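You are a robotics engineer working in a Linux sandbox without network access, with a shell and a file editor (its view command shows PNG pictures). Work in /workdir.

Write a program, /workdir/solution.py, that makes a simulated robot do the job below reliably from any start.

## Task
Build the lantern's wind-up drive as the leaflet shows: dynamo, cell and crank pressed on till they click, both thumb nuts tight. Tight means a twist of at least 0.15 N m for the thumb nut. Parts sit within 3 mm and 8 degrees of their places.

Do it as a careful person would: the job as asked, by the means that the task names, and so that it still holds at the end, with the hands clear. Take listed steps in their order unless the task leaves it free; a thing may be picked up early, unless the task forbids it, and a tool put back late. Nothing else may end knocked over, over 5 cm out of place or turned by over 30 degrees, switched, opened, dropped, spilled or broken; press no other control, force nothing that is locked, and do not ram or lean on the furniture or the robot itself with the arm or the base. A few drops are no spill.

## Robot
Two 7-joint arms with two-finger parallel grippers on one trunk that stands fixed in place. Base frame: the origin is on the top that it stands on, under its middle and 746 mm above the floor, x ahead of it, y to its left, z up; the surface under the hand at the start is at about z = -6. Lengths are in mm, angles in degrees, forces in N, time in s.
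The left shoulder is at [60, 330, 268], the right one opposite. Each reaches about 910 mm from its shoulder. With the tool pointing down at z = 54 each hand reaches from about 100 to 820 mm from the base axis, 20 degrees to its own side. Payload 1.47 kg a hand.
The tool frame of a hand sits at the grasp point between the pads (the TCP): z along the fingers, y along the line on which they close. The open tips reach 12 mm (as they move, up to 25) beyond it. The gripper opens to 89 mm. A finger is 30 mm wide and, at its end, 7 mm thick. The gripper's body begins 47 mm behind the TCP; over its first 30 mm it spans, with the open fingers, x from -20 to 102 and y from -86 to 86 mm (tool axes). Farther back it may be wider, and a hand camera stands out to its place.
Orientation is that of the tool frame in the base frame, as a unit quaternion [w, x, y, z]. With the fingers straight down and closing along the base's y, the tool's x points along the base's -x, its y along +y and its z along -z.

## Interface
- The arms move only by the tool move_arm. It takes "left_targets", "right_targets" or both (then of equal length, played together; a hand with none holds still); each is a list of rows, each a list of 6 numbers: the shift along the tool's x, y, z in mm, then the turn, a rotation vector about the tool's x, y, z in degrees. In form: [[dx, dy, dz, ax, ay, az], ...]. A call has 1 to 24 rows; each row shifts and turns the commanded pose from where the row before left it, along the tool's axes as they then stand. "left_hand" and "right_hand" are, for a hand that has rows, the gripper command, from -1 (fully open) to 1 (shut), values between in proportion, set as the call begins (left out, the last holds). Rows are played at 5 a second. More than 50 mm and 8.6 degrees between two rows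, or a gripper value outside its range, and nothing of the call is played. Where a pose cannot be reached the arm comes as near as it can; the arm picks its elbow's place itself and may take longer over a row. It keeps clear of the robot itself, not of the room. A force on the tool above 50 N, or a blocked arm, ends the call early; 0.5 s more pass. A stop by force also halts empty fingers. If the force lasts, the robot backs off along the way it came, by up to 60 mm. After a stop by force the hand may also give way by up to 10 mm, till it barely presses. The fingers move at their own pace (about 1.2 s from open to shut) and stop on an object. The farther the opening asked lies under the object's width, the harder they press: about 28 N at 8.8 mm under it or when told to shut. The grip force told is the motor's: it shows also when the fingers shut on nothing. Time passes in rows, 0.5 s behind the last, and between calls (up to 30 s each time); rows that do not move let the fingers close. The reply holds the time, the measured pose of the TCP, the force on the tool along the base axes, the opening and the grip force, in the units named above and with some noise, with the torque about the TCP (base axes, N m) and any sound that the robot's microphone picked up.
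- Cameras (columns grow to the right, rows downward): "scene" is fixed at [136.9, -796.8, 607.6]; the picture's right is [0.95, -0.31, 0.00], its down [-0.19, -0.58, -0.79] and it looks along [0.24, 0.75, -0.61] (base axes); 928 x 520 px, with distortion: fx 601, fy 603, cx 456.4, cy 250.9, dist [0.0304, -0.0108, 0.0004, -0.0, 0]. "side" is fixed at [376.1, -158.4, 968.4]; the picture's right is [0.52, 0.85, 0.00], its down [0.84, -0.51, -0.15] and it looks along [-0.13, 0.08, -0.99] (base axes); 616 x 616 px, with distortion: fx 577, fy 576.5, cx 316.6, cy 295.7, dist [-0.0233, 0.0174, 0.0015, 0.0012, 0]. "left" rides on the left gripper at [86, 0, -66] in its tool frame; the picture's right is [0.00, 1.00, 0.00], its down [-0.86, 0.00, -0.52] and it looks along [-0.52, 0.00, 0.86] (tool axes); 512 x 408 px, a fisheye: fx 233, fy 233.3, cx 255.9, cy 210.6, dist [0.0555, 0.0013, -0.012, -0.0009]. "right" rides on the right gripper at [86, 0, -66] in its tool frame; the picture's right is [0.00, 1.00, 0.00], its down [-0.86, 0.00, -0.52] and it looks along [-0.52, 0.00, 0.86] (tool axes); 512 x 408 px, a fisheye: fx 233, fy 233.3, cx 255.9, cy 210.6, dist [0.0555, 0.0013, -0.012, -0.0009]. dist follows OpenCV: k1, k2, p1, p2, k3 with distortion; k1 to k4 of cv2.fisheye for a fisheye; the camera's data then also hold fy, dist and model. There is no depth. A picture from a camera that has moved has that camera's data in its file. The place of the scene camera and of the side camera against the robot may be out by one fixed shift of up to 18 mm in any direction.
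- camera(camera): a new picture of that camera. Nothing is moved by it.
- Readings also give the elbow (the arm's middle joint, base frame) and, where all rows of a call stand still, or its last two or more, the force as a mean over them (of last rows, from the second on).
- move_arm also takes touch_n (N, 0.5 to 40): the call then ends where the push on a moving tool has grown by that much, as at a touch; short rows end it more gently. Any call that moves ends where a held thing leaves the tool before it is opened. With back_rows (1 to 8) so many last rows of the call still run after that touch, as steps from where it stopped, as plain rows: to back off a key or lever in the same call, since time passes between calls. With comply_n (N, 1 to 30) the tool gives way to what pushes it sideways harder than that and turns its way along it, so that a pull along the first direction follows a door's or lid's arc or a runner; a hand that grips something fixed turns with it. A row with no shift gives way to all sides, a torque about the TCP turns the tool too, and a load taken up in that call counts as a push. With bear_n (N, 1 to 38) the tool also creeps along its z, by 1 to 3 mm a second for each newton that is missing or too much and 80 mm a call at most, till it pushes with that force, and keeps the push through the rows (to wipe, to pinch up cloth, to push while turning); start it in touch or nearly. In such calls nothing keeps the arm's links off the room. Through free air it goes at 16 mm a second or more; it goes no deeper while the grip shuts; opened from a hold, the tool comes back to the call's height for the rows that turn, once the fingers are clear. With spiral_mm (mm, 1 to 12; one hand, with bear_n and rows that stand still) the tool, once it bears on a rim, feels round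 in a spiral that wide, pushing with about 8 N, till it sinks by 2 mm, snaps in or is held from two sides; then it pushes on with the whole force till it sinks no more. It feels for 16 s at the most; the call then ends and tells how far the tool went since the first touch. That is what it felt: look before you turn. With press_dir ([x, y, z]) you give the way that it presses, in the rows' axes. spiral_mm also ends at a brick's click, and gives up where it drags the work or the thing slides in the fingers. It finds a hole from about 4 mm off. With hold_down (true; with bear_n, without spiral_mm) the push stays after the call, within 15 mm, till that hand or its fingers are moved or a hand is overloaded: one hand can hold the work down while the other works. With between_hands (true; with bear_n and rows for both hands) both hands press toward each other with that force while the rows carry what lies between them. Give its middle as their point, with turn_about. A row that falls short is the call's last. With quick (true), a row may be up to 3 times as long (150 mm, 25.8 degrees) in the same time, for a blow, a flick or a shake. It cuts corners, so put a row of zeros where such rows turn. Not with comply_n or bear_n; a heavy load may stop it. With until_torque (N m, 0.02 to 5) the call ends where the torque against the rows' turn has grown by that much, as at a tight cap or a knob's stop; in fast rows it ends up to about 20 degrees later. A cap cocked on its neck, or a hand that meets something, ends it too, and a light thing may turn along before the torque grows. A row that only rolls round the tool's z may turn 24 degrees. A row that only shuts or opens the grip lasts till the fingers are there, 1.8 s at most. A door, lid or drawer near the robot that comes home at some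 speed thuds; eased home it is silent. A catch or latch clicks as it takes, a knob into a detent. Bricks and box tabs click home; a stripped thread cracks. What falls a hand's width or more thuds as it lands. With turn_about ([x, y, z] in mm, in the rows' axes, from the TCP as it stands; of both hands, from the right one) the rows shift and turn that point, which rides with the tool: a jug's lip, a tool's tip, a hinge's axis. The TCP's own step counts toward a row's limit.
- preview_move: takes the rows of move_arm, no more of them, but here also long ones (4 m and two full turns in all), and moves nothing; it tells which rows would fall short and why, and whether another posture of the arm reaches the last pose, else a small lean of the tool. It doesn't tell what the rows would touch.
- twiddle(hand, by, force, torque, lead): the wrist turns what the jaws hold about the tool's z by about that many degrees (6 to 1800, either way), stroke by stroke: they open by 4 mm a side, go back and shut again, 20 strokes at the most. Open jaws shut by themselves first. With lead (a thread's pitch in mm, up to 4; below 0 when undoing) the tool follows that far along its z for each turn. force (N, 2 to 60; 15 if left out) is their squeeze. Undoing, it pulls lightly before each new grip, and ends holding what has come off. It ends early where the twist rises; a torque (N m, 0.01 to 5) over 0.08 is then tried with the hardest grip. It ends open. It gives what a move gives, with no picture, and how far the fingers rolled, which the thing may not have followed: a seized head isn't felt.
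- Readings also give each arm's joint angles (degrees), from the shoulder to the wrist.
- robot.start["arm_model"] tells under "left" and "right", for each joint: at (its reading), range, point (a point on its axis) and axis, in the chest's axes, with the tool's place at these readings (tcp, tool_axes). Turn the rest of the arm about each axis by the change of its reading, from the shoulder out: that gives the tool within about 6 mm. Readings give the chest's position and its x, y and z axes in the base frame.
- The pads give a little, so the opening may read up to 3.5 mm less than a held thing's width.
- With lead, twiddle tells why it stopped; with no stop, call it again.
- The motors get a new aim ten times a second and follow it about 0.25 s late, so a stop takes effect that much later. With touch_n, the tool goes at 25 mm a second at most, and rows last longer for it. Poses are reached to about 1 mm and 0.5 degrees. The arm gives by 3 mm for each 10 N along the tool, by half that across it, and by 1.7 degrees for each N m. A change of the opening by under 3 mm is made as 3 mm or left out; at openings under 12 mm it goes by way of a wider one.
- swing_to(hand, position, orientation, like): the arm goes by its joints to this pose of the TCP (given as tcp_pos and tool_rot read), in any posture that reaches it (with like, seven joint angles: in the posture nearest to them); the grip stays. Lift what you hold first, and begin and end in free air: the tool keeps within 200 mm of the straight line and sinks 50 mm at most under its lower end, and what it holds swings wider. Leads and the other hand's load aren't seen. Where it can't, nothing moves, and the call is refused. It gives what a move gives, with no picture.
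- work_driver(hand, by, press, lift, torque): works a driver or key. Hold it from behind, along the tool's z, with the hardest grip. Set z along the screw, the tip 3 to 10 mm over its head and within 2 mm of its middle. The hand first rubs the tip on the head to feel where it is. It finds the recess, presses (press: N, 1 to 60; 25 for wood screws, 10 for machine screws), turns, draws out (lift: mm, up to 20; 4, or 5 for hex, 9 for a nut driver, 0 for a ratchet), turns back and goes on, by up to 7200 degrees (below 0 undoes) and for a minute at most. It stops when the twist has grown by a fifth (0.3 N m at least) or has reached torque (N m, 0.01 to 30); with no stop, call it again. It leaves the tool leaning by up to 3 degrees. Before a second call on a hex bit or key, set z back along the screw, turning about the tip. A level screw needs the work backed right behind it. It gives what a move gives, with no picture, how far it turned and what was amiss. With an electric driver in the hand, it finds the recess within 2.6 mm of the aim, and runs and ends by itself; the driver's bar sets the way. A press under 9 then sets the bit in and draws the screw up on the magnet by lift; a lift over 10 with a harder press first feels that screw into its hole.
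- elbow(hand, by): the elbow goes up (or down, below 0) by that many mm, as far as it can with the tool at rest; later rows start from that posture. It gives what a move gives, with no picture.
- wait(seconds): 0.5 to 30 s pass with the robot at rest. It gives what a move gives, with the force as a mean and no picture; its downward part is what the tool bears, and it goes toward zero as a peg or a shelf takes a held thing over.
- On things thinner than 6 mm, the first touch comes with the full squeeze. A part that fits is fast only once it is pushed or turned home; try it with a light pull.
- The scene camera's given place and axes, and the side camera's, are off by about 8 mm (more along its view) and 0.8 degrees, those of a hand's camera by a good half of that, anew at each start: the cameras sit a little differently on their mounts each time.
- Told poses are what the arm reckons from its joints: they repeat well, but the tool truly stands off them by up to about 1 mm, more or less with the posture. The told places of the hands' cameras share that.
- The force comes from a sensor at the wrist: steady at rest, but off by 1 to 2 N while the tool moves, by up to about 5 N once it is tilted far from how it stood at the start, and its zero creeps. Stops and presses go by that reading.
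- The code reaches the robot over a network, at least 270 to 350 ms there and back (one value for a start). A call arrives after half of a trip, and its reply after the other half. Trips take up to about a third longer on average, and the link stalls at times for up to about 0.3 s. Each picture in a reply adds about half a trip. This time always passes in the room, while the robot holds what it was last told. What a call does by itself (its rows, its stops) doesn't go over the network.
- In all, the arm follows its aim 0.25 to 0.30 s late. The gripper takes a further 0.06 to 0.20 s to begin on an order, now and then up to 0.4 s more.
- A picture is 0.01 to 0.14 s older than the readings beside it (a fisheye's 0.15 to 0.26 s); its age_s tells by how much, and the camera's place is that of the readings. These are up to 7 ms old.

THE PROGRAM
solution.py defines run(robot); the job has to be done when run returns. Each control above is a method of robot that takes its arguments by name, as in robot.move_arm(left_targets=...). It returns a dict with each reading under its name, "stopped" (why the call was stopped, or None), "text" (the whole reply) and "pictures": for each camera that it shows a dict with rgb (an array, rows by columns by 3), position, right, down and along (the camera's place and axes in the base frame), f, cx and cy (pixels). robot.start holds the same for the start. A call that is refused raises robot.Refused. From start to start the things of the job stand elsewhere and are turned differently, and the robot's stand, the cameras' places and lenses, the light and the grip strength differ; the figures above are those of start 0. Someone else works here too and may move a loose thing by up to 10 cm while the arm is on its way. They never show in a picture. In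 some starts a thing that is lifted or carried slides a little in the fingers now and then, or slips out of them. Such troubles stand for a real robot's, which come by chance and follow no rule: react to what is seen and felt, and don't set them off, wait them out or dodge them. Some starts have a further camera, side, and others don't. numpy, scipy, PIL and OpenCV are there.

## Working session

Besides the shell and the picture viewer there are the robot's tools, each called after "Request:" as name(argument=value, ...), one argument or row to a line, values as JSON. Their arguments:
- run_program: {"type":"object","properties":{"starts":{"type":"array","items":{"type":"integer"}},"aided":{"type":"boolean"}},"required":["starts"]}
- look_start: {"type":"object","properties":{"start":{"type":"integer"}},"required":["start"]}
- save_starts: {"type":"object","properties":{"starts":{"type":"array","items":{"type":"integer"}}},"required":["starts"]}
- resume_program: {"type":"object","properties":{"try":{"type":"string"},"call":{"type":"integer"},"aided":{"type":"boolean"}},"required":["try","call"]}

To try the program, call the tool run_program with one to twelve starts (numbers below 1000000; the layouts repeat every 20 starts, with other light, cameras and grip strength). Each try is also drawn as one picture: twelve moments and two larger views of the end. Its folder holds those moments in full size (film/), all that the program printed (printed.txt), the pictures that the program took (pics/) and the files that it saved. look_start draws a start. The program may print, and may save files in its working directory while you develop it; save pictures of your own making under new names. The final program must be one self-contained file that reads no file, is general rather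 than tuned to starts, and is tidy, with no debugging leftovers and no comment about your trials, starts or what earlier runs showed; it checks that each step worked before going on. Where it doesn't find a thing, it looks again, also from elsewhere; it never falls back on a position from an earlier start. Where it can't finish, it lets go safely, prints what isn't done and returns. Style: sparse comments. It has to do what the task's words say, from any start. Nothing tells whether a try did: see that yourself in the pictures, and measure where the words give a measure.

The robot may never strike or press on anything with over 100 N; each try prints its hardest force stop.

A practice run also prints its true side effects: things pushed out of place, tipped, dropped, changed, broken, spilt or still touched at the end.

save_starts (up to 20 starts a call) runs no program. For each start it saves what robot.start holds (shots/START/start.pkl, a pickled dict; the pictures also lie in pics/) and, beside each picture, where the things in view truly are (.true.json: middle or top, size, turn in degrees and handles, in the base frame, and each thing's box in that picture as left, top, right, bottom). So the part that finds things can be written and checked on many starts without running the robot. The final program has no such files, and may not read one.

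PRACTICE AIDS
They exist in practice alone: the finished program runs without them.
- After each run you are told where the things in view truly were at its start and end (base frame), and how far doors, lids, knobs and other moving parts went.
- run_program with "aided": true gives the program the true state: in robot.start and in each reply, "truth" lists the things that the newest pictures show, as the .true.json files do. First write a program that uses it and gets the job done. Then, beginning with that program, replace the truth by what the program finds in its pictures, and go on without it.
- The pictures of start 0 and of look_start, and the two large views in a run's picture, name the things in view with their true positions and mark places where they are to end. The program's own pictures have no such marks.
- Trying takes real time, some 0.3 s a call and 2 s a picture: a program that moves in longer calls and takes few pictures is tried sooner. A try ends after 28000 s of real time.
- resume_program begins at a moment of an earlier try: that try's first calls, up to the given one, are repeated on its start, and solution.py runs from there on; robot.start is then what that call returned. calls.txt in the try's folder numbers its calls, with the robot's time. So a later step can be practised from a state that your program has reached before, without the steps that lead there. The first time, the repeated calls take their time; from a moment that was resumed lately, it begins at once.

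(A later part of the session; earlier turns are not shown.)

```bash
cd /workdir && cat src/i_job.py src/c_arm.py
```

```text
# ---------------------------------------------------------------- the job

PITCH = 1.0
TIGHT, AMPLY_TIGHT = 0.165, 0.2
PATIENCE = 18
PROBES = [r * turn(Z, a)[:2, 0] for r, step in ((0, 360), (1.2, 60), (2.4, 30)) for a in range(0, 360, step)]


class Load:
    """A thing in a hand: its pose in tool axes, the opening on it, and the stance it was picked in."""

    def __init__(self, thing, held, width, origin):
        self.thing, self.held, self.width, self.origin = thing, held, width, origin


class Job(Planner):
    def __init__(self, robot):
        super().__init__(robot)
        self.arm, self.done = self.arms["right"], []

    def offset(self, seat, T):
        return inv(self.frame @ seat.pose) @ T

    def take_stance(self, arm, stances, space):
        for stance in stances[:8]:
            with contextlib.suppress(NoWay):
                self.go(arm, stance.hover, space, stance.joints, [stance.tool])
                return stance
        raise NoWay(f"no free way for the {arm.name} arm")

    def pick(self, thing, plan):
        arm, kind, grasp = plan.arm, thing.kind, plan.grasp
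        self.use(arm)
        self.open_to(arm, plan.pick.opening)
        self.take_stance(arm, [plan.pick], self.space())
        self.arm, view, solids, look = arm, self.snap(arm), self.solids(thing), look_of(kind, thing.pose)
        pose = fit_part([view], look, thing.pose, solids, (0.5, 0.5, 0.01, 0.01, 0.01, 0.3), (3, 2, 1.5))
        count, score = edge_score(view, look.shape, pose, solids, look.rough)
        self.robot.note('plan', thing.kind.name, arm.name, plan.direct, [plan.grasp.cost, plan.pick.cost, plan.places[0].cost], 'lean', angle(plan.pick.tool[:3, 2], -Z), angle(plan.places[0].tool[:3, 2], -Z), 'left', angle((plan.places[0].tool @ inv(grasp.tool))[:3, 2], Z))  #dbg
        self.robot.note('pregrasp', kind.name, count, score, pose[:3, 3] - thing.pose[:3, 3])  #dbg
        if count > 25 and score < 0.15 * self.strictness:
            raise Unseen(f"the {kind.name} has moved")
        if count > 25:
            thing.pose = pose
        T = thing.pose @ grasp.tool
        arm.steer(shift(0, 0, plan.pick.rise - 8) @ T, touch_n=5) or arm.steer(T, touch_n=5)
        if not arm.is_at(T, 1.8):
            raise Trouble(f"something is in the way at the {kind.name}")
        arm.grip(0)
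        if abs(arm.opening - grasp.width) > 3.5:
            arm.grip(plan.pick.opening)
            self.forget(thing)
            raise Trouble(f"the fingers missed the {kind.name}")
        held = inv(arm.pose) @ thing.pose
        point = apply(held, grasp.point)
        held = shift(0, -point[1], 0) @ about(point, align((held @ grasp.tool)[:3, 1], Y)) @ held
        arm.load = Load(thing, held, arm.opening, Stance(0, arm.pose, plan.pick.joints, plan.pick.opening, plan.pick.rise))
        self.snap(arm)  #dbg

    def release(self, arm, stance):
        load, arm.load = arm.load, None
        load.thing.pose = arm.pose @ load.held
        arm.grip(stance.opening)
        arm.rise(stance.rise + 15)

    def set_down(self, arm, stances):
        stance = self.take_stance(arm, stances, self.space(arm.load.thing))
        arm.steer(shift(0, 0, 8) @ stance.tool, touch_n=4) or arm.steer(stance.tool, 1.2, touch_n=4)
        elsewhere = [other for other in stances if norm(other.tool[:3, 3] - stance.tool[:3, 3]) > 70]
        if elsewhere and not arm.is_at(stance.tool, 6):
            return self.set_down(arm, elsewhere)
        self.release(arm, stance)

    def insert(self, arm, seat, goal):
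        """Lower the part onto its seat. Where it bears on a rim, lift it and try beside, the way the rim pushed."""
        def left():
            return self.offset(seat, arm.pose @ arm.load.held)[2, 3]

        def slides_on(to):
            if 1 < left() < seat.depth - 2.1 and seat.kind is not NUT:
                arm.rise(-left() - 1, 4.0, touch_n=5)
                where('down')  #dbg
            return left() < to

        def where(tag):  #dbg
            self.robot.note(tag, self.offset(seat, arm.pose @ arm.load.held)[:3, 3], rotvec(arm.pose @ inv(home)))  #dbg

        home, entered = self.frame @ goal @ inv(arm.load.held), 2.5 if seat.kind is PLATE else min(seat.depth - 2.1, 8)
        free, untried, hints = arm.read("ft_force"), list(PROBES), []
        while len(hints) < 11:
            aside = untried.pop(np.argmin(norm(untried - np.mean(hints, 0)) + 0.8 * norm(untried)) if hints else 0)
            for up, step in ((left() - 1, 5), (seat.depth + 4.5, 2), (seat.depth + 2, 2), (seat.depth - 3.4, 1)):
                if up < left() - 0.5 and arm.steer(shift(*aside, up) @ home, step, touch_n=3.5):
                    break
            where('probe' if hints else 'entry')  #dbg
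            if slides_on(1.5 if seat.depth > 12 else entered):
                return True
            hints.append(aside + 1.5 * unit((arm.push(8) - free)[:2]))
            where('push')  #dbg
            if slides_on(entered):
                return True
            arm.rise(max(seat.depth - left(), 0) + 4, 2.0)
        return False

    def mount(self, arm, seat, plan):
        thing = arm.load.thing
        stance = self.take_stance(arm, plan.places, self.space(thing))
        goal = seat.pose @ turn(Z, heading(self.offset(seat, stance.tool @ inv(plan.grasp.tool))[:, 0]))
        self.sounds.clear()
        for _ in range(2):
            arm.rest()
            view = self.snap(arm)
            arm.load.held = fit_held(view, thing.kind, arm.load.held)
            thing.pose = view.tool @ arm.load.held
            self.track_frame([view])
            if self.insert(arm, seat, goal):
                break
            arm.follow([stance.hover], 5.0)
        else:
            raise Trouble(f"the {seat.kind.name} does not find its place")
        if thing.kind is NUT:
            self.screw(arm, 300)
        self.release(arm, stance)
        thing.seat = seat
        thing.pose = shift(0, 0, max(self.offset(seat, thing.pose)[2, 3], 0) * (seat.depth < 12)) @ self.frame @ goal
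        self.check(arm, thing)

    def check(self, arm, thing):
        """Look at a part on its seat, from other sides too if it shows poorly; returns its height over the seat."""
        kind, views = thing.kind, []
        for enough in (0.24, 0.24, 0.2):
            views.append(self.look(arm, thing.centre, min(kind.radius, 45), views, at=thing) if views else self.snap(arm))
            self.track_frame(views)
            solids = self.solids(thing)
            pose = fit_part(views, kind, thing.pose, solids, (0.1, 0.1, 2, 0.1, 0.1, 3))
            self.robot.note('seated', kind.name, len(views), mean_score(views, kind.shape, pose, solids, kind.rough), self.offset(thing.seat, pose)[:3, 3], heading(self.offset(thing.seat, pose)[:, 0]))  #dbg
            if mean_score(views, kind.shape, pose, solids, kind.rough) > enough * self.strictness:
                thing.pose = pose
                return self.offset(thing.seat, pose)[2, 3]
        thing.seat = None
        raise Unseen(f"the {kind.name} does not sit in its place")

    def stand_over(self, arm, point, opening, yaws=None):
        """Bring the upright finger tips 8 mm over the point; returns the pose with them at it."""
        self.open_to(arm, opening)
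        space, stances = self.space(), []
        for yaw in range(0, 360, 20) if yaws is None else yaws:
            T = shift(point + tip_reach(opening) * Z) @ turn(Z, heading(self.frame[:, 0]) + yaw) @ DOWN
            strain, q = self.posture(arm, [shift(0, 0, 8) @ T], space)
            if q is not None:
                stances.append(Stance(strain + abs(q[6] - arm.joints[6]) / 200 + (abs(q[6]) > 120), T, q, opening, 8))
        return self.take_stance(arm, cheapest_first(stances), space).tool

    def clicked(self):
        return [sound for sound in self.sounds if sound in ("snap", "click", "pop")][-1:] in (["snap"], ["click"])

    def press_home(self, arm, thing):
        home = self.frame @ thing.seat.pose
        left = max(thing.pose[2, 3] - home[2, 3], 0)
        T = shift(0, 0, -left) @ self.stand_over(arm, apply(home, (thing.kind.crown + left) * Z), 0)
        arm.steer(shift(0, 0, -2) @ T, 1.5, touch_n=3)
        for force in (16, 27, 38, 38):
            arm.push(force)
            self.robot.note('press', force, arm.pose[2, 3] - T[2, 3], self.sounds)  #dbg
            left = arm.pose[2, 3] - T[2, 3]
            if self.clicked() and left < 2:
                break
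        thing.pose = placed(thing.pose, home[:3, 3] + max(left, 0) * Z)
        arm.rise(35)
        self.open_to(arm, 45)
        self.check(arm, thing)
        if abs(left) > 2.8 or not self.clicked():
            raise Trouble(f"the {thing.kind.name} has not clicked home")

    def square_crank(self, arm, thing):
        """Bring the knob into line with the frame between the closing fingers."""
        x, _, radius, _, top = CRANK.shape.cyls[1]
        T = self.stand_over(arm, apply(self.frame @ thing.seat.pose, [x, 0, top - 8]), 50, (0, 180))
        if arm.steer(T, 2.0, touch_n=4):
            raise Trouble("something is in the way at the crank's knob")
        arm.grip(2 * radius + 1)
        arm.grip(45)
        arm.rise(35)
        thing.pose = self.frame @ thing.seat.pose
        self.check(arm, thing)

    def screw(self, arm, degrees):
        reply = arm.call("twiddle", hand=arm.name, by=degrees, force=15 if degrees > 0 else 40,
                         torque=0.06 if degrees > 0 else 0.4, lead=PITCH * float(np.sign(degrees)))
        arm.aim = arm.pose
        if arm.opening < NUT.width + 4:
            arm.grip(NUT.width + 10)
        return reply["stopped"]

    def wring(self, arm):
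        """Roll the hard-gripped nut a little at a time; returns the twist that it withstood."""
        arm.rest()
        free, twists = arm.read("wrist_torque")[2], [0.0]
        arm.grip(0)
        while len(twists) < 8 and sorted(twists)[-2:][0] < AMPLY_TIGHT:
            arm.play([[0, 0, 0, 0, 0, 1.2]] * 3 + [STILL] * 3)
            twists.append(arm.read("wrist_torque")[2] - free)
        self.robot.note('twists', free, twists)  #dbg
        arm.grip(NUT.width + 10)
        arm.aim = arm.pose
        return sorted(twists)[-2]

    def tighten(self, arm, thing):
        seat, opening, tips = thing.seat, NUT.width + 10, NUT.tips + 1

        def straddle():
            left = np.clip(self.offset(seat, thing.pose)[2, 3], 0, seat.depth)
            arm.steer(self.stand_over(arm, apply(self.frame @ seat.pose, (left + tips) * Z), opening), 2.0, touch_n=4)

        def look():
            left = self.offset(seat, arm.pose)[2, 3] - tips - tip_reach(opening)
            thing.pose = self.frame @ seat.pose @ shift(0, 0, max(left, 0))
            arm.rise(35)
            return self.check(arm, thing)

        for _ in range(4):
            straddle()
            stopped, gap = self.screw(arm, 1150), look()
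            if stopped:
                break
        twist = 0.0
        for _ in range(2):
            if twist < AMPLY_TIGHT:
                straddle()
                twist, gap = max(twist, self.wring(arm)), min(gap, look())
        if twist < TIGHT:
            raise Trouble("a thumb nut is not tight")
        if gap > 3.5:
            straddle()
            self.screw(arm, -400)
            raise Trouble("a thumb nut has jammed on its stud")

    def advance(self, seat):
        """Bring a loose part onto the seat, or into a better position for that."""
        def aside(thing):
            return norm(self.offset(seat, thing.pose)[:2, 3])

        if seat.kind in self.missing():
            self.search(seat.kind)
        thing = min(self.loose(seat.kind), key=lambda thing: (aside(thing) > 25, thing.tilt // 10))
        arms = self.arms_for(thing.centre)
        self.arm = next((plan.arm for plan in self.plans(thing, seat, arms)), arms[0])
        try:
            self.inspect(self.arm, thing)
        except NoWay:
            self.arm = self.other(self.arm)
            self.inspect(self.arm, thing)
        slack = (5, seat.depth + 3, 15) if seat.kind is NUT else (3, 3 if seat.depth > 12 else seat.depth - 1.5, 6)
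        if np.less([aside(thing), abs(self.offset(seat, thing.pose)[2, 3]), thing.tilt], slack).all():
            thing.seat = seat
            return
        for plan in self.plans(thing, seat, [self.arm, self.other(self.arm)])[:8]:
            self.tried.append(plan.pick.tool)
            try:
                self.pick(thing, plan)
            except NoWay:
                self.robot.note('noway', plan.arm.name, plan.cost)  #dbg
                continue
            return self.mount(plan.arm, seat, plan) if plan.direct else self.set_down(plan.arm, plan.places)
        raise Trouble(f"no way to take hold of the {thing.kind.name}")

    def empty_hand(self, arm):
        """Put back what the hand still holds, and lift it into free air."""
        load = arm.load
        if load:
            with contextlib.suppress(Trouble):
                arm.rest()
                self.back_off(arm, self.space(load.thing))
                self.set_down(arm, [load.origin])
        if arm.load:
            arm.load, load.thing.pose = None, arm.pose @ load.held
            self.lose(load.thing)
            if arm.opening > 0.6 * load.width:
                arm.rise(-arm.pose[2, 3], 4.0, touch_n=4)
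                arm.grip(load.width + 10)
        self.back_off(arm, self.space())

    def fit(self, seat):
        moves = 0
        while not (thing := next((thing for thing in self.things if thing.seat is seat), None)):
            if (moves := moves + 1) > 6:
                raise Trouble(f"the {seat.kind.name} does not come upright")
            self.advance(seat)
        if seat.clicks:
            self.press_home(self.arm, thing)
        if seat.kind is CRANK:
            self.square_crank(self.arm, thing)
        if seat.kind is NUT:
            self.tighten(self.arm, thing)
        thing.pose = self.frame @ seat.pose

    def persist(self, step, *args):
        """Carry out a step; after a mishap, clear the hands, look again and go on from there."""
        self.tried, self.strictness, patience = [], 1.0, PATIENCE
        while True:
            try:
                return step(*args)
            except Trouble as trouble:
                self.robot.note('TROUBLE', trouble)  #dbg
                patience -= trouble.weight
                if patience <= 0:
                    raise
                print(f"Trying again: {trouble}")
                self.strictness *= 0.85 if isinstance(trouble, Unseen) else 1
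                self.recover(isinstance(trouble, NoWay))

    def recover(self, change_hands):
        for arm in self.arms.values() if self.frame is not None else ():
            with contextlib.suppress(Trouble):
                self.empty_hand(arm)
        if len(self.levels) == len(self.arms):
            self.arm = self.other(self.arm) if change_hands else self.arm
            with contextlib.suppress(Trouble):
                self.refind_frame(self.arm)

    def build(self):
        self.persist(self.survey)
        for seat in SEATS:
            self.persist(self.fit, seat)
            self.done.append(seat)

    def stand_clear(self):
        for arm in (self.arm, self.other(self.arm)) if self.frame is not None else ():
            with contextlib.suppress(Trouble):
                self.empty_hand(arm)
                self.park(arm, self.space())


def run(robot):
    robot = Spy(robot)  #dbg
    job = Job(robot)
    try:
        job.build()
        print("Done: the drive is built, its three press fits have clicked and both nuts are tight.")
    except Trouble as trouble:
        left = ", ".join(seat.kind.name for seat in SEATS if seat not in job.done)
        print(f"Stopped because {trouble}. Not fitted: {left}.")
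    finally:
        job.stand_clear()
        robot.close()  #dbg


# ---------------------------------------------------------------- arms

DOWN = turn(Y, 180)
FULL_OPEN = 88.8
STILL = [0.0] * 6
WRIST = (0, 0, -247)


class Trouble(Exception):
    weight = 1


class NoWay(Trouble):
    """A move was found impossible before it began."""


class Unseen(Trouble):
    """A thing does not show clearly where it should be."""


class Lost(Unseen):
    """A part does not show anywhere."""
    weight = 3


def tip_reach(opening):
    """How far the finger tips stand beyond the TCP."""
    return np.sqrt(55.0 ** 2 - (opening / 2 - 9) ** 2) - 29.9


class Chain:
    def __init__(self, model, chest):
        self.at = np.array(model["at"])
        self.low, self.high = np.array(model["range"]).T
        self.points = apply(chest, model["point"])
        self.axes = unit(model["axis"]) @ chest[:3, :3].T
        tool = shift(model["tcp"])
        tool[:3, :3] = Rot.from_matrix(np.transpose(model["tool_axes"])).as_matrix()
        self.tool = chest @ tool

    def forward(self, q):
        turns = Rot.from_rotvec(self.axes * np.radians(q - self.at)[:, None]).as_matrix()
        T, points, axes = np.eye(4), np.zeros((7, 3)), np.zeros((7, 3))
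        for i in range(7):
            points[i], axes[i] = T[:3, :3] @ self.points[i] + T[:3, 3], T[:3, :3] @ self.axes[i]
            T[:3, :3] = T[:3, :3] @ turns[i]
            T[:3, 3] = points[i] - T[:3, :3] @ self.points[i]
        return T @ self.tool, points, axes

    def solve(self, T, seed):
        """Joint angles for T that keep the seed's upper-arm roll, or None."""
        q = np.array(seed, float)
        for _ in range(25):
            now, points, axes = self.forward(q)
            err = np.r_[(T[:3, 3] - now[:3, 3]) / 300, np.radians(rotvec(T @ inv(now)))]
            if np.abs(err).max() < 2e-4:
                return q
            J = np.hstack([np.cross(axes, now[:3, 3] - points) / 300, axes]).T
            J[:, 2] = 0
            dq = np.degrees(J.T @ np.linalg.solve(J @ J.T + 1e-3 * np.eye(6), err))
            q += dq * min(1, 35 / np.abs(dq[:6]).max())
        return None

    def margin(self, q):
        return np.minimum(q - self.low, self.high - q)

    def posture(self, T):
        """Joint angles for T with the elbow up, or None."""
        way = heading(apply(T, WRIST) - self.points[0]) * np.sign(self.axes[0, 2])
        q = np.array([way, 0, 0, 125, 0, 60, 0], float)
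        q[6] = heading((inv(self.forward(q)[0]) @ T)[:3, 0]) * np.sign(self.axes[6] @ self.tool[:3, 2])
        q = self.solve(T, q)
        return None if q is None else np.where([1, 0, 0, 0, 1, 0, 1], wrap(q), q)


def thinned(start, poses, mm, degrees):
    """Leave out the poses that lie on the way between two near ones."""
    kept = [start]
    for T, after in zip(poses, poses[1:]):
        a, b = inv(kept[-1]) @ T, inv(kept[-1]) @ after
        detour = norm(a[:3, 3]) + norm(b[:3, 3] - a[:3, 3]) - norm(b[:3, 3])
        if detour > mm / 60 or norm(b[:3, 3]) > mm or norm(rotvec(b)) > degrees:
            kept.append(T)
    return kept[1:] + poses[-1:]


def rows_between(A, B, step):
    way, twist = B[:3, 3] - A[:3, 3], rotvec(inv(A) @ B)
    n = int(np.ceil(max(norm(way) / step, norm(twist) / 8) - 1e-4))
    return [np.r_[way @ (A @ spin(twist * i / n))[:3, :3], twist] / n for i in range(n)]


class Arm:
    def __init__(self, robot, name, readings, sounds):
        self.robot, self.name, self.readings, self.sounds = robot, name, readings, sounds
        chest = shift(readings["chest position"])
        chest[:3, :3] = np.transpose(readings["chest axes"])
        self.chain = Chain(readings["arm_model"][name], chest)
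        self.shoulder = self.chain.points[0]
        self.aim = self.pose
        self.load = None

    def read(self, key):
        return np.array(self.readings[f"{self.name}_{key}"], float)

    @property
    def pose(self):
        T = shift(self.read("tcp_pos"))
        T[:3, :3] = Rot.from_quat(np.roll(self.read("tool_rot"), -1)).as_matrix()
        return T

    @property
    def joints(self):
        """The elbow-up posture for the present pose; the arm may hold its elbow a little aside from that."""
        told, q = self.read("joint angles"), self.chain.posture(self.pose)
        return told if q is None else np.r_[q[:6], told[6] + wrap(q[6] - told[6])]

    @property
    def opening(self):
        return float(self.read("opening"))

    def call(self, control, **args):
        try:
            reply = getattr(self.robot, control)(**args)
        except self.robot.Refused as why:
            raise Trouble(f"{control} was refused: {why}")
        self.readings.update(reply)
        for line in re.findall("^heard:(.*)", reply["text"], re.M):
            self.sounds += re.findall("[a-z]+", line)
        if self.load and self.opening < 0.6 * self.load.width:
            raise Trouble(f"the {self.load.thing.kind.name} slipped out")
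        return reply

    def play(self, rows, opening=None, control="move_arm", **options):
        options[self.name + "_targets"] = [[float(v) for v in row] for row in rows]
        if opening is not None:
            options[self.name + "_hand"] = float(np.clip(1 - 2 * opening / FULL_OPEN, -1, 1))
        return self.call(control, **options)

    def grip(self, opening):
        self.play([STILL], opening)

    def rest(self):
        self.call("wait", seconds=0.5)

    def raise_elbow(self):
        if self.read("elbow")[2] < self.chain.forward(self.joints)[1][3, 2] - 30:
            self.call("elbow", hand=self.name, by=200)

    def is_at(self, T, mm=3.0):
        return norm(self.pose[:3, 3] - T[:3, 3]) < mm and norm(rotvec(inv(self.pose) @ T)) < 2

    def can_follow(self, poses):
        poses = [self.aim] + thinned(self.aim, poses, 90, 25)
        steps = [inv(A) @ B for A, B in zip(poses, poses[1:25])]
        return "short" not in self.play([np.r_[T[:3, 3], rotvec(T)] for T in steps], control="preview_move")["text"]

    def follow(self, poses, step=35.0, **options):
        """Play rows through the poses. Returns why it stopped, or None."""
        poses, stopped = [self.aim] + thinned(self.aim, poses, step, 8), None
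        rows = [row for A, B in zip(poses, poses[1:]) for row in rows_between(A, B, step)]
        for batch in np.array_split(rows, -(-len(rows) // 24)) if rows else ():
            stopped = self.play(batch, **options)["stopped"]
            if stopped or "out of reach" in self.readings["text"]:
                break
        self.aim = poses[-1].copy() if self.is_at(poses[-1], 2.0) and not stopped else self.pose
        return stopped

    def reach(self, poses):
        stopped = self.follow(poses)
        if not stopped and not self.is_at(poses[-1], 2.0) and self.is_at(poses[-1], 15.0):
            stopped = self.follow(poses[-1:])
        if stopped or not self.is_at(poses[-1]):
            raise Trouble(stopped or f"the {self.name} arm fell short")

    def steer(self, T, step=5.0, **options):
        """Go by the measured pose, which takes up what the joints lag."""
        self.aim = self.pose
        return self.follow([T], step, **options)

    def rise(self, mm, step=12.0, **options):
        return self.follow([shift(0, 0, mm) @ self.aim], step, **options)

    def push(self, force):
        """Bear straight down for a moment, then ease off; returns the force that was felt."""
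        self.play([STILL] * 6, bear_n=force, press_dir=(-self.pose[2, :3]).tolist())
        self.aim, felt = self.pose, self.read("ft_force")
        self.rise(0.4 * max(felt[2], 0))
        self.aim = self.pose
        return felt
```

```bash
cd /workdir && cat src/d_plan.py src/f_find.py
```

```text
# ---------------------------------------------------------------- free ways

CAMERA_AT = np.array([86.0, 0.0, -66.0])
TOOL_Z_IN_CAMERA = np.array([0.0, -0.52, 0.86])
HEADROOM = 42.0


def finger_boxes(opening):
    half, tip, boxes = opening / 2, tip_reach(opening), []
    for x, y0, y1, z0, z1 in ((15, 0, 7, -40, 0), (10, 0, 11, -40, -14), (15, 0, 22, -55, -32), (15, 0, 42, -95, -47)):
        boxes += [(-x, x, half + y0, half + y1, tip + z0, tip + z1), (-x, x, -half - y1, -half - y0, tip + z0, tip + z1)]
    return boxes


@functools.lru_cache(maxsize=None)
def hand_shape(*openings):
    body = [(-28, 31, -54, 54, -85, -44), (-38, 38, -54, 54, -150, -85), (-54, -30, -18, 18, -150, -77),
            (66, 106, -20, 20, -95, -47), (20, 80, -10, 10, -150, -70)]
    shape = Shape([(0, 0, 40, -190, -125), (0, 0, 52, -290, -170)], body + sum(map(finger_boxes, openings), []))
    shape.corners = shape.surface(45.0)
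    return shape


def arm_balls(chain, q):
    """The column, the shoulder, the links and the wrist as spheres (x, y, z, r)."""
    T, at, _ = chain.forward(q)
    runs = ((at[0] * [1, 1, 0], at[0] * [1, 1, 0.45], 3, 66), (at[0] * [1, 1, 0.75], at[0], 2, 84),
            (at[0], at[3], 5, 62), (at[3], at[4], 6, 52), (at[4], apply(T, WRIST), 2, 50))
    return T, np.vstack([np.c_[np.linspace(a, b, n), np.full(n, r)] for a, b, n, r in runs])


MAST = np.array([(0, 0, z, r) for z, r in ((10, 56), (45, 56), (75, 50))] + [(-30, 0, z, 35) for z in range(120, 700, 50)])
OTHER_ARM_BERTH = np.outer([0, 0, 5, 25, 42], [0, 0, 0, 1])


def ball_gap(a, b):
    return (norm(a[:, None, :3] - b[None, :, :3]) - a[:, None, 3] - b[None, :, 3]).min()


class Space:
    """What a hand has to keep clear of."""

    def __init__(self, board, frame, points):
        self.board, self.points = board, points
        self.ground = (GROUND, inv(board)), (FRAME_BASE, inv(frame))
        self.to_leaflet = inv(board @ LEAFLET_PLACE)

    def tree(self):
        return cKDTree(self.points)

    def height(self, P):
        return np.min([shape.distance(apply(T, P)) for shape, T in self.ground], 0)

    def settled(self, kind, T):
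        """The pose in which a part comes to rest when it is lowered onto the ground."""
        P, centre = apply(T, kind.points), apply(T, kind.middle)
        sky = centre + 1e4 * Z
        falls = 1e4 * (np.min([shape.hits(apply(to, sky), (P - sky) @ to[:3, :3].T) for shape, to in self.ground], 0) - 1)
        levers = np.c_[np.ones(len(P)), np.radians(np.cross(P - centre, Z)[:, :2])]
        lift, *tilt = linprog([1, 0, 0], -levers, falls, bounds=[(None, None), (-20, 20), (-20, 20)]).x
        return shift(0, 0, lift) @ about(centre, spin([*tilt, 0])) @ T

    def room(self, P, most):
        """Distance from the ground, or from a thing that is nearer than most."""
        return np.minimum(self.height(P), self.tree.query(P, distance_upper_bound=most)[0])

    def leaflet_gap(self, P):
        P = apply(self.to_leaflet, P)
        P[..., 1] = np.minimum(P[..., 1], 0)
        return LEAFLET.distance(P) - 4 - 12 * ramp(P[..., 2], 40, 300)

    def gap(self, shape, outline, T):
        """Least distance of a shape from the things, and from the ground."""
        P = apply(inv(T), self.points)
        P = P[((P > outline.min(0) - 20) & (P < outline.max(0) + 20)).all(1)]
        outline = apply(T, outline)
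        things = shape.distance(P).min() if len(P) else 20.0
        return min(things, 20.0, self.leaflet_gap(outline).min()), self.height(outline).min()

    def hand_gap(self, T, *openings):
        shape = hand_shape(*(int(round(w)) for w in openings))
        return self.gap(shape, shape.corners, T)


class Mover:
    def __init__(self, robot):
        readings = dict(robot.start)
        self.robot, self.sounds = robot, []
        self.arms = {name: Arm(robot, name, readings, self.sounds) for name in HANDS}

    def other(self, arm):
        return self.arms[HANDS[arm.name == "left"]]

    def body_gap(self, arm, q, space):
        T, balls = arm_balls(arm.chain, q)
        corners = apply(T, hand_shape(60).corners)
        hand = np.c_[corners, np.zeros(len(corners))]
        moving = np.vstack([hand, balls[-5:]])
        fixed = np.vstack([balls[:5], balls[:5] * [1, -1, 1, 1] + OTHER_ARM_BERTH, MAST])
        links = balls[7:]
        room = np.minimum(space.leaflet_gap(links[:, :3]), space.height(links[:, :3]) - 30) - links[:, 3] - 15
        return min(ball_gap(moving, fixed), ball_gap(hand, balls[5:13]), room.min())

    def strain(self, arm, q, space):
        """How awkward a posture is; inf if it cannot be had."""
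        margin = arm.chain.margin(q)
        gap = self.body_gap(arm, q, space) if margin.min() > 2 and q[5] > 5 else -1
        if gap < 0:
            return np.inf
        tight = np.maximum(1 - margin / [15, 15, 15, 10, 10, 15, 25], 0) ** 2
        straight = max(1 - q[5] / 25, 0) + max(1 - (q[3] - 25) / 25, 0)
        return 3 * tight.sum() + 4 * max(1 - gap / 35, 0) ** 2 + 3 * straight + abs(q[4]) / 150

    def posture(self, arm, poses, space):
        """The joints at the first pose, and the worst strain on the way through the others: (strain, joints)."""
        first = arm.chain.posture(poses[0]) if norm(apply(poses[0], WRIST) - arm.shoulder) < 725 else None
        q, worst = first, 0.0
        for T in poses:
            q = None if q is None else arm.chain.solve(T, q)
            worst = np.inf if q is None else max(worst, self.strain(arm, q, space))
            if np.isinf(worst):
                return worst, None
        return worst, first

    def path_gaps(self, arm, T, space):
        """Least distance of the hand and its load from the things, and from the ground."""
        gaps = space.hand_gap(T, arm.opening)
        if arm.load:
            kind = arm.load.thing.kind
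            gaps = np.minimum(gaps, space.gap(kind.shape, kind.points, T @ arm.load.held))
        return np.array(gaps)

    def perches(self, arm, T, q, space):
        """Clear places straight above T: (height, pose, joints)."""
        found = []
        for up in range(0, 280, 20):
            above = shift(0, 0, up) @ T
            q, (things, ground) = arm.chain.solve(above, q), self.path_gaps(arm, above, space)
            if q is None or found and (things < 1 or self.body_gap(arm, q, space) < -15):
                break
            if things > 9 and ground > HEADROOM:
                found.append((up, above, q))
        return found

    def crossing(self, arm, qa, qb, space):
        """Tool poses between two postures, or None if the way is not free."""
        poses = []
        for q in np.linspace(qa, qb, int(np.abs((qb - qa) / [2, 2, 2, 2, 4, 4, 6]).max()) + 2)[1:]:
            poses.append(arm.chain.forward(q)[0])
            if self.body_gap(arm, q, space) < -15 or (self.path_gaps(arm, poses[-1], space) < [9, HEADROOM - 4]).any():
                return None
        return poses

    def routes(self, arm, goal, q, space):
        """Tool poses up, across and down to the goal: the lowest ways first, then ways by a drawn-in posture."""
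        starts, ends = self.perches(arm, arm.pose, arm.joints, space), self.perches(arm, goal, q, space)
        pairs = sorted(itertools.product(starts, ends), key=lambda p: p[0][0] + p[1][0] + 0.3 * abs(p[0][1] - p[1][1])[2, 3])
        found = [-np.inf]
        for (a, A, qa), (b, _, qb) in pairs:
            across = a + b > found[-1] + 60 and len(found) < 3 and self.crossing(arm, qa, qb, space)
            if across:
                found.append(a + b)
                yield [A, *across, goal]
        middle = (arm.joints + q) / 2
        for roll, swing, (back, fold) in itertools.product((middle[6], q[6], arm.joints[6]), (np.clip(middle[0], -50, 50), 0),
                                                           ((-25, 145), (-45, 160))):
            hub = np.array([swing, back, 0, fold, 0, 180 - back - fold, roll])
            there, onward = (next(([T, *way] for _, T, joints in perches[::2]
                                   if (way := self.crossing(arm, joints, hub, space))), None) for perches in (starts, ends))
            if there and onward:
                yield [*there, *onward[-2::-1], goal]

    def travel(self, arm, goal, space, q=None, then=()):
        """Go to the goal if the robot agrees that it, and the poses to follow, can be reached."""
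        q = self.posture(arm, [goal], space)[1] if q is None else q
        if not arm.load:
            arm.raise_elbow()
        for poses in itertools.islice(self.routes(arm, goal, q, space), 3) if q is not None else ():
            if arm.can_follow(poses + [*then, shift(0, 0, 30) @ goal]):
                return arm.reach(poses)
        raise NoWay(f"no free way for the {arm.name} arm")

    def park(self, arm, space):
        side = np.sign(arm.shoulder[1])
        if side * arm.pose[1, 3] < 540 or arm.pose[2, 3] < 250:
            self.travel(arm, shift(290, side * 560, 270) @ turn(Z, side * 135) @ DOWN, space)

    def go(self, arm, goal, space, q=None, then=()):
        self.park(self.other(arm), space)
        self.travel(arm, goal, space, q, then)

    def back_off(self, arm, space):
        """Lift the hand into free air, round whatever part of the robot is over it."""
        arm.aim = arm.pose
        lift = shift(0, 0, max(space.board[2, 3] + 190 - arm.aim[2, 3], 0))
        for far, way in [(0, 0), *itertools.product((25, 60, 120), (0, 45, -45, 90, -90, 180))]:
            aside = shift(far * (turn(Z, way)[:3, 0] + 0.2 * Z)) @ arm.aim
            if (not far or self.path_gaps(arm, aside, space).min() > 3) and arm.can_follow([aside, lift @ aside]):
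                arm.follow([aside, lift @ aside], 12.0)
                break
        arm.raise_elbow()

    def view_poses(self, arm, point, size, seen, solids, wanted):
        """Upright tool poses whose camera sees the point, the most telling first."""
        tilt, way, far, yaw = np.array(list(itertools.product(
            np.radians([12, 28, 42]), np.radians(np.arange(0, 360, 30)), (135, 175, 240), np.arange(0, 360, 30)))).T
        far = far * max(size / 40, 1)
        back = np.stack([np.sin(tilt) * np.cos(way), np.sin(tilt) * np.sin(way), np.cos(tilt)], 1)
        yaw = yaw + heading(-arm.pose[:3, 0])
        ahead = np.stack([np.cos(np.radians(yaw)), np.sin(np.radians(yaw)), 0 * yaw], 1)
        tcp = point + back * far[:, None] + ahead * CAMERA_AT[0] + Z * CAMERA_AT[2]
        half = np.degrees(size / far)
        pitch = np.degrees(np.arctan2(-(back * ahead).sum(1), back[:, 2]))
        aside = np.degrees(np.arcsin(np.abs(np.cross(back, ahead)[:, 2])))
        top = np.where(aside + half < arm.opening / 5, 60, 40)
        cost = far / 60 + aside / 40 + norm(tcp - arm.pose[:3, 3]) / 400 + np.abs(wrap(yaw - yaw[0])) / 150
        cost += 3 * np.maximum(1 - (norm(tcp[:, :2] - arm.shoulder[:2]) - 200) / 60, 0)
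        cost += 100 * ((pitch + half > top) | (pitch - half < -14 + aside ** 2 / 120))
        cost += np.abs(tilt - 0.5) * 2 if size < 60 else 4 * tilt
        for eye in seen:
            cost += 4 * np.maximum(1 - np.degrees(np.arccos(np.minimum(back @ unit(eye - point), 1))) / 45, 0)
        if wanted is not None:
            cost += 6 * (0.7 - back @ wanted)
        for shape, T in solids:
            cost += 5 * (np.abs(shape.hits(apply(inv(T), point), back @ T[:3, :3], 3.0) - 130) < 125)
        return [(cost[i], shift(tcp[i]) @ turn(Z, yaw[i]) @ DOWN) for i in np.argsort(cost)[:600] if cost[i] < 50]

    def go_see(self, arm, point, size, space, seen=(), solids=(), wanted=None):
        found, roll = [], arm.joints[6]
        for cost, T in self.view_poses(arm, point, size, seen, solids, wanted):
            if len(found) > 7 and cost > min(f[0] for f in found):
                break
            if (self.path_gaps(arm, T, space) > [14, HEADROOM - 4]).all():
                strain, q = self.posture(arm, [T], space)
                if q is not None:
                    found.append((cost + strain + abs(q[6] - roll) / 200, T, q))
        for _, T, q in sorted(found, key=lambda f: f[0])[:8]:
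            with contextlib.suppress(NoWay):
                return self.go(arm, T, space, q)
        raise NoWay(f"the {arm.name} camera cannot get there")


# ---------------------------------------------------------------- finding parts

class Patch:
    """Maps of a view around a point: edges in eight directions, then the paints of a kind."""

    def __init__(self, view, kind, centre, reach, slack):
        self.view, self.kind, self.centre = view, kind, centre
        self.ring = apply(align(Z, centre - view.eye), [turn(Z, a)[:3, 0] for a in np.arange(16) * 22.5]) * (kind.radius + 3)
        scale = view.scale(centre)
        half = int(1.25 * scale * (kind.radius + 1.8 * reach)) + 6
        self.corner, self.size = np.round(view.project(centre)) - half, 2 * half + 1
        uv = np.stack(np.meshgrid(np.arange(self.size), np.arange(self.size)), -1).astype(np.float32)
        maps = edge_maps(sample(view.img, uv + self.corner), slack * scale, kind.rough * scale)
        self.maps = np.array(maps + [view.paint(name, uv + self.corner) for name in kind.paints], np.float32).ravel()

    def index(self, uv):
        return np.round(uv).astype(int) @ [1, self.size]

    def scores(self, T, offsets, solids):
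        """Edge and paint agreement of the kind at T, for each shift of T."""
        view, kind = self.view, self.kind
        moves = self.index(view.project(self.centre + offsets) - view.project(self.centre))

        def total(layers, uv):
            at = self.index(uv - self.corner) + layers * self.size ** 2
            return self.maps.take(at[:, None] + moves, mode="clip").sum(0)

        _, uv, normals = view.outline(kind.shape, T, kind.radius / 8, solids)
        edges = (total(edge_layers(normals), uv) - 0.1 * len(uv)) / 60
        P, pieces, area = kind.faces(apply(inv(T), view.eye))
        shown = view.sees(apply(T, P), solids)
        inside = total(8 + pieces[shown], view.project(apply(T, P[shown]))) * area / kind.area
        ring = self.ring + apply(T, kind.middle)
        ring = ring[view.sees(ring, solids) & (kind.colour != "steel")]
        outside = (total(8 + kind.paints.index(kind.colour), view.project(ring)) + len(ring)) / 32
        return edges + 0.6 * (inside - outside)


def nudged(kind, T, x):
    return shift(x[:3]) @ about(apply(T, kind.middle), spin(x[3:6])) @ T


def fit_part(views, kind, T, solids, spread=(4, 4, 4, 15, 15, 15), reaches=(4, 3, 2, 1.5)):
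    """Each view may stand a little off its told place."""
    def poses(x):
        pose = nudged(kind, T, x)
        return [shift(own) @ pose for own in x[6:].reshape(-1, 3)]

    spread = list(spread) + [0.1] * 3 * len(views)
    return nudged(kind, T, fit_edges(views, kind.shape, poses, spread, reaches, solids, kind.rough))


def match_part(views, kind, centre, solids, space, reach=10.0):
    """The pose of the kind near the centre that suits all views best: (score, pose)."""
    def unsupported(T):
        low = space.room(apply(T, kind.points[::3]), 18).min()
        return 0.05 * max(-low - 3, 0) + 0.02 * np.clip(low - 8, 0, 10) + 0.15 * (T[2, 2] < -0.6)

    slack = max(2.0, reach / 6)
    axis = np.arange(-reach, reach + 0.1, slack)
    offsets = np.array([o for o in itertools.product(axis, repeat=3) if norm(o) < 1.2 * reach])
    patches = [Patch(view, kind, centre, reach, slack) for view in views]
    rough = []
    for R in kind.attitudes:
        T = shift(centre) @ R @ shift(-kind.middle)
        score = np.mean([patch.scores(T, offsets, solids) for patch in patches], 0)
        T = shift(offsets[score.argmax()]) @ T
        rough.append((score.max() - unsupported(T), T))
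    patches = [Patch(view, kind, centre, reach, 0.8) for view in views]
    fits = [fit_part(views, kind, T, solids) for _, T in sorted(rough, key=lambda r: -r[0])[:8]]
    return max(((np.mean([patch.scores(T, np.zeros((1, 3)), solids) for patch in patches]) - unsupported(T), T)
                for T in fits), key=lambda f: f[0])


def look_of(kind, T):
    """Of a lying axle it is mostly the glint that shows."""
    return AXLE_GLINT if kind is AXLE and abs(T[2, 2]) < 0.9 else kind


def match_outline(views, kind, T, solids, space):
    """The pose near T of a bare steel part: (score, pose)."""
    def agreement(T, hiding=()):
        return mean_score(views, look.shape, T, [*solids, *hiding], look.rough)

    def best_fit(T, play, rest=lambda kind, T: T):
        guesses = T, *likely_slides(views, look.shape, T, solids, 10, yaws=(0,) if look is AXLE else np.linspace(-7, 7, 15))
        return max((rest(kind, fit_part(views, look, guess, solids, (3, 3, play, play, play, 3))) for guess in guesses),
                   key=agreement)

    look = look_of(kind, T)
    if look is AXLE:
        T = best_fit(T, 1)
        return agreement(T), T
    # Shadows blur the height, so a pose on the ground is preferred.
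    free, T = best_fit(T, 4), best_fit(space.settled(kind, T), 0.01, space.settled)
    if agreement(free) > agreement(T) + 0.15 and abs(space.room(apply(free, kind.points), 9).min()) < 3:
        T = free
    # Edges that run on past the ends, or have red between them, are the frame's or the board's.
    onward, P = 25 * T[:3, 2 if kind.round else 0], apply(T, look.points[::5])
    beyond = max(agreement(shift(way) @ T, [(kind.shape, T)]) for way in (onward, -onward))
    red = np.mean([view.colours(view.project(P))[0] > 0.45 for view in views])
    return agreement(T) - beyond - 0.6 * red, T


def match_edge(views, kind, ends, solids, space):
    """The pose of a steel part that has a long side on an edge: (score, pose)."""
    lengthwise = turn(Y, 0 if kind.round else 90) @ shift(-kind.middle)
    line, spare = shift(ends.mean(0)) @ align(Z, ends[1] - ends[0]), kind.radius - norm(ends[1] - ends[0]) / 2
    poses = [line @ turn(Z, roll) @ shift(0, kind.width / 2 - 1, slide) @ lengthwise
             for roll, slide in itertools.product(range(0, 360, 45 if kind.round else 12), (0, -spare, spare))]
    best = max(poses, key=lambda T: mean_score(views, look_of(kind, T).shape, T, solids, 0.6))
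    return match_outline(views, kind, best, solids, space)


def straight_edges(view, level, solids):
    """The ends of the straight edges that a view shows, thrown onto a level."""
    corner = np.array([*view.eye[:2] - 300, level])
    P = corner + np.stack(np.meshgrid(np.arange(600), np.arange(600), [0]), -1)[:, :, 0]
    found = cv2.createLineSegmentDetector().detect(sample(view.img, view.project(P)).mean(-1).astype(np.uint8))[0]
    edges = corner + np.reshape([] if found is None else found, (-1, 2, 2)) @ [X, Y]
    return [ends for ends in edges if norm(ends[1] - ends[0]) > 25 and view.sees(np.linspace(*ends, 8), solids, 3).sum() > 5]


def shared_edges(views, length, space, solids):
    """Straight edges on the ground or on things that two views agree on, those of about the length first."""
    sights = [(view.eye, *ends - view.eye) for view in views for ends in straight_edges(view, space.board[2, 3] + 12, solids)]
    eyes, rays = np.split(np.reshape(sights, (-1, 3, 3)), [1], 1)
    normals, found = unit(np.cross(rays[:, :1], rays[:, 1:])), []
    for eye, ray, normal in zip(eyes, rays, normals):
        with np.errstate(all="ignore"):
            mine = eye + ray * (((eyes - eye) * normals).sum(2) / (ray * normals).sum(2))[..., None]
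            theirs = eyes + rays * (((eye - eyes) * normal).sum(2) / (rays * normal).sum(2))[..., None]
            doubt = np.minimum(norm(mine - theirs).sum(1), norm(mine - theirs[:, ::-1]).sum(1))
            doubt += np.abs(norm(mine[:, 1] - mine[:, 0]) - length)
        likely = (doubt < 0.7 * length) & (np.abs(normals[:, 0] @ normal[0]) < 0.98)
        found += [edge for edge in zip(doubt[likely], mine[likely]) if -5 < space.room(edge[1], 30).min() < 30]
    while found:
        best = min(found, key=lambda edge: edge[0])[1]
        found = [edge for edge in found if norm(edge[1].mean(0) - best.mean(0)) > 8]
        yield best


def painted_places(views, kind, space, solids, decoys):
    """Places on the ground or on things where several views agree on the kind's paint, the clearest first."""
    cell, most = 4.0, {DYNAMO: 30, NUT: 20, CELL: 20}.get(kind, 13)
    grid = np.meshgrid(np.arange(-480, 481, cell), np.arange(-360, 250, cell), np.arange(0, 90, 9.0))
    grid = apply(space.board, np.stack(grid, -1))
    near = (space.room(grid, most) < most) & (space.leaflet_gap(grid) > -3)
    P = grid[near]
    votes = np.array([np.maximum(view.paint(kind.colour, view.project(P)), 0) for view in views])
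    shown = np.tile(votes.max(0) > 0.05, (len(views), 1))
    for view, ok in zip(views, shown):
        feet = view.eye + (P[ok] - view.eye) * (space.board[2, 3] - view.eye[2]) / (P[ok] - view.eye)[:, 2:]
        ok[ok] = view.sees(P[ok], solids, 0.0) & view.sees(feet, decoys, 5.0)
    heat, blur = np.zeros(near.shape), (4.5 if kind.colour == "brass" else 0.33 * kind.radius) / cell
    heat[near] = (votes * shown).sum(0) / (shown.sum(0) + 1)
    heat = ndimage.gaussian_filter(heat, (blur, blur, 0))
    heat -= ndimage.gaussian_filter(heat, (4 * blur, 4 * blur, 0))
    while heat.max() > 0.09:
        best = grid[np.unravel_index(heat.argmax(), heat.shape)]
        heat[norm((grid - best)[..., :2]) < kind.radius + 8] = 0
        yield best


def telling_views(views, point, solids, count=4):
    """A few near views that see the point from different sides."""
    ring = point + 10 * np.array([X, Y, -X, -Y, Z])
    left, chosen = [view for view in views if view.sees(ring, solids).sum() > 3], []
    while left and len(chosen) < count:
        chosen.append(max(left, key=lambda view: view.scale(point) * min(
            [35] + [angle(view.eye - point, other.eye - point) for other in chosen])))
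        left.remove(chosen[-1])
    return chosen


def capped(views, T):
    """The cell's pose, turned end for end if its silver cap shows at the other end."""
    disc, wrong = np.array(list(itertools.product((-3, 0, 3), (-3, 0, 3), [0]))), 0
    for view, end in itertools.product(views, (0, 1)):
        P, side = apply(T, disc + end * CELL.height * Z), 2 * end - 1
        wrong += side * max(side * unit(view.eye - P[4]) @ T[:3, 2] - 0.15, 0) * view.paint("green", view.project(P)).mean()
    return T @ about(CELL.middle, turn(X, 180)) if wrong > 0 else T


def fit_held(view, kind, held):
    """Where a part now sits between the pads, in tool axes."""
    x = fit_edges([view], kind.shape, lambda x: [view.tool @ shift(x) @ held], (0.3, 0.3, 0.03), (3, 2, 1.5, 1.5), (),
                  kind.rough, 1.0)
    return shift(x) @ held
```

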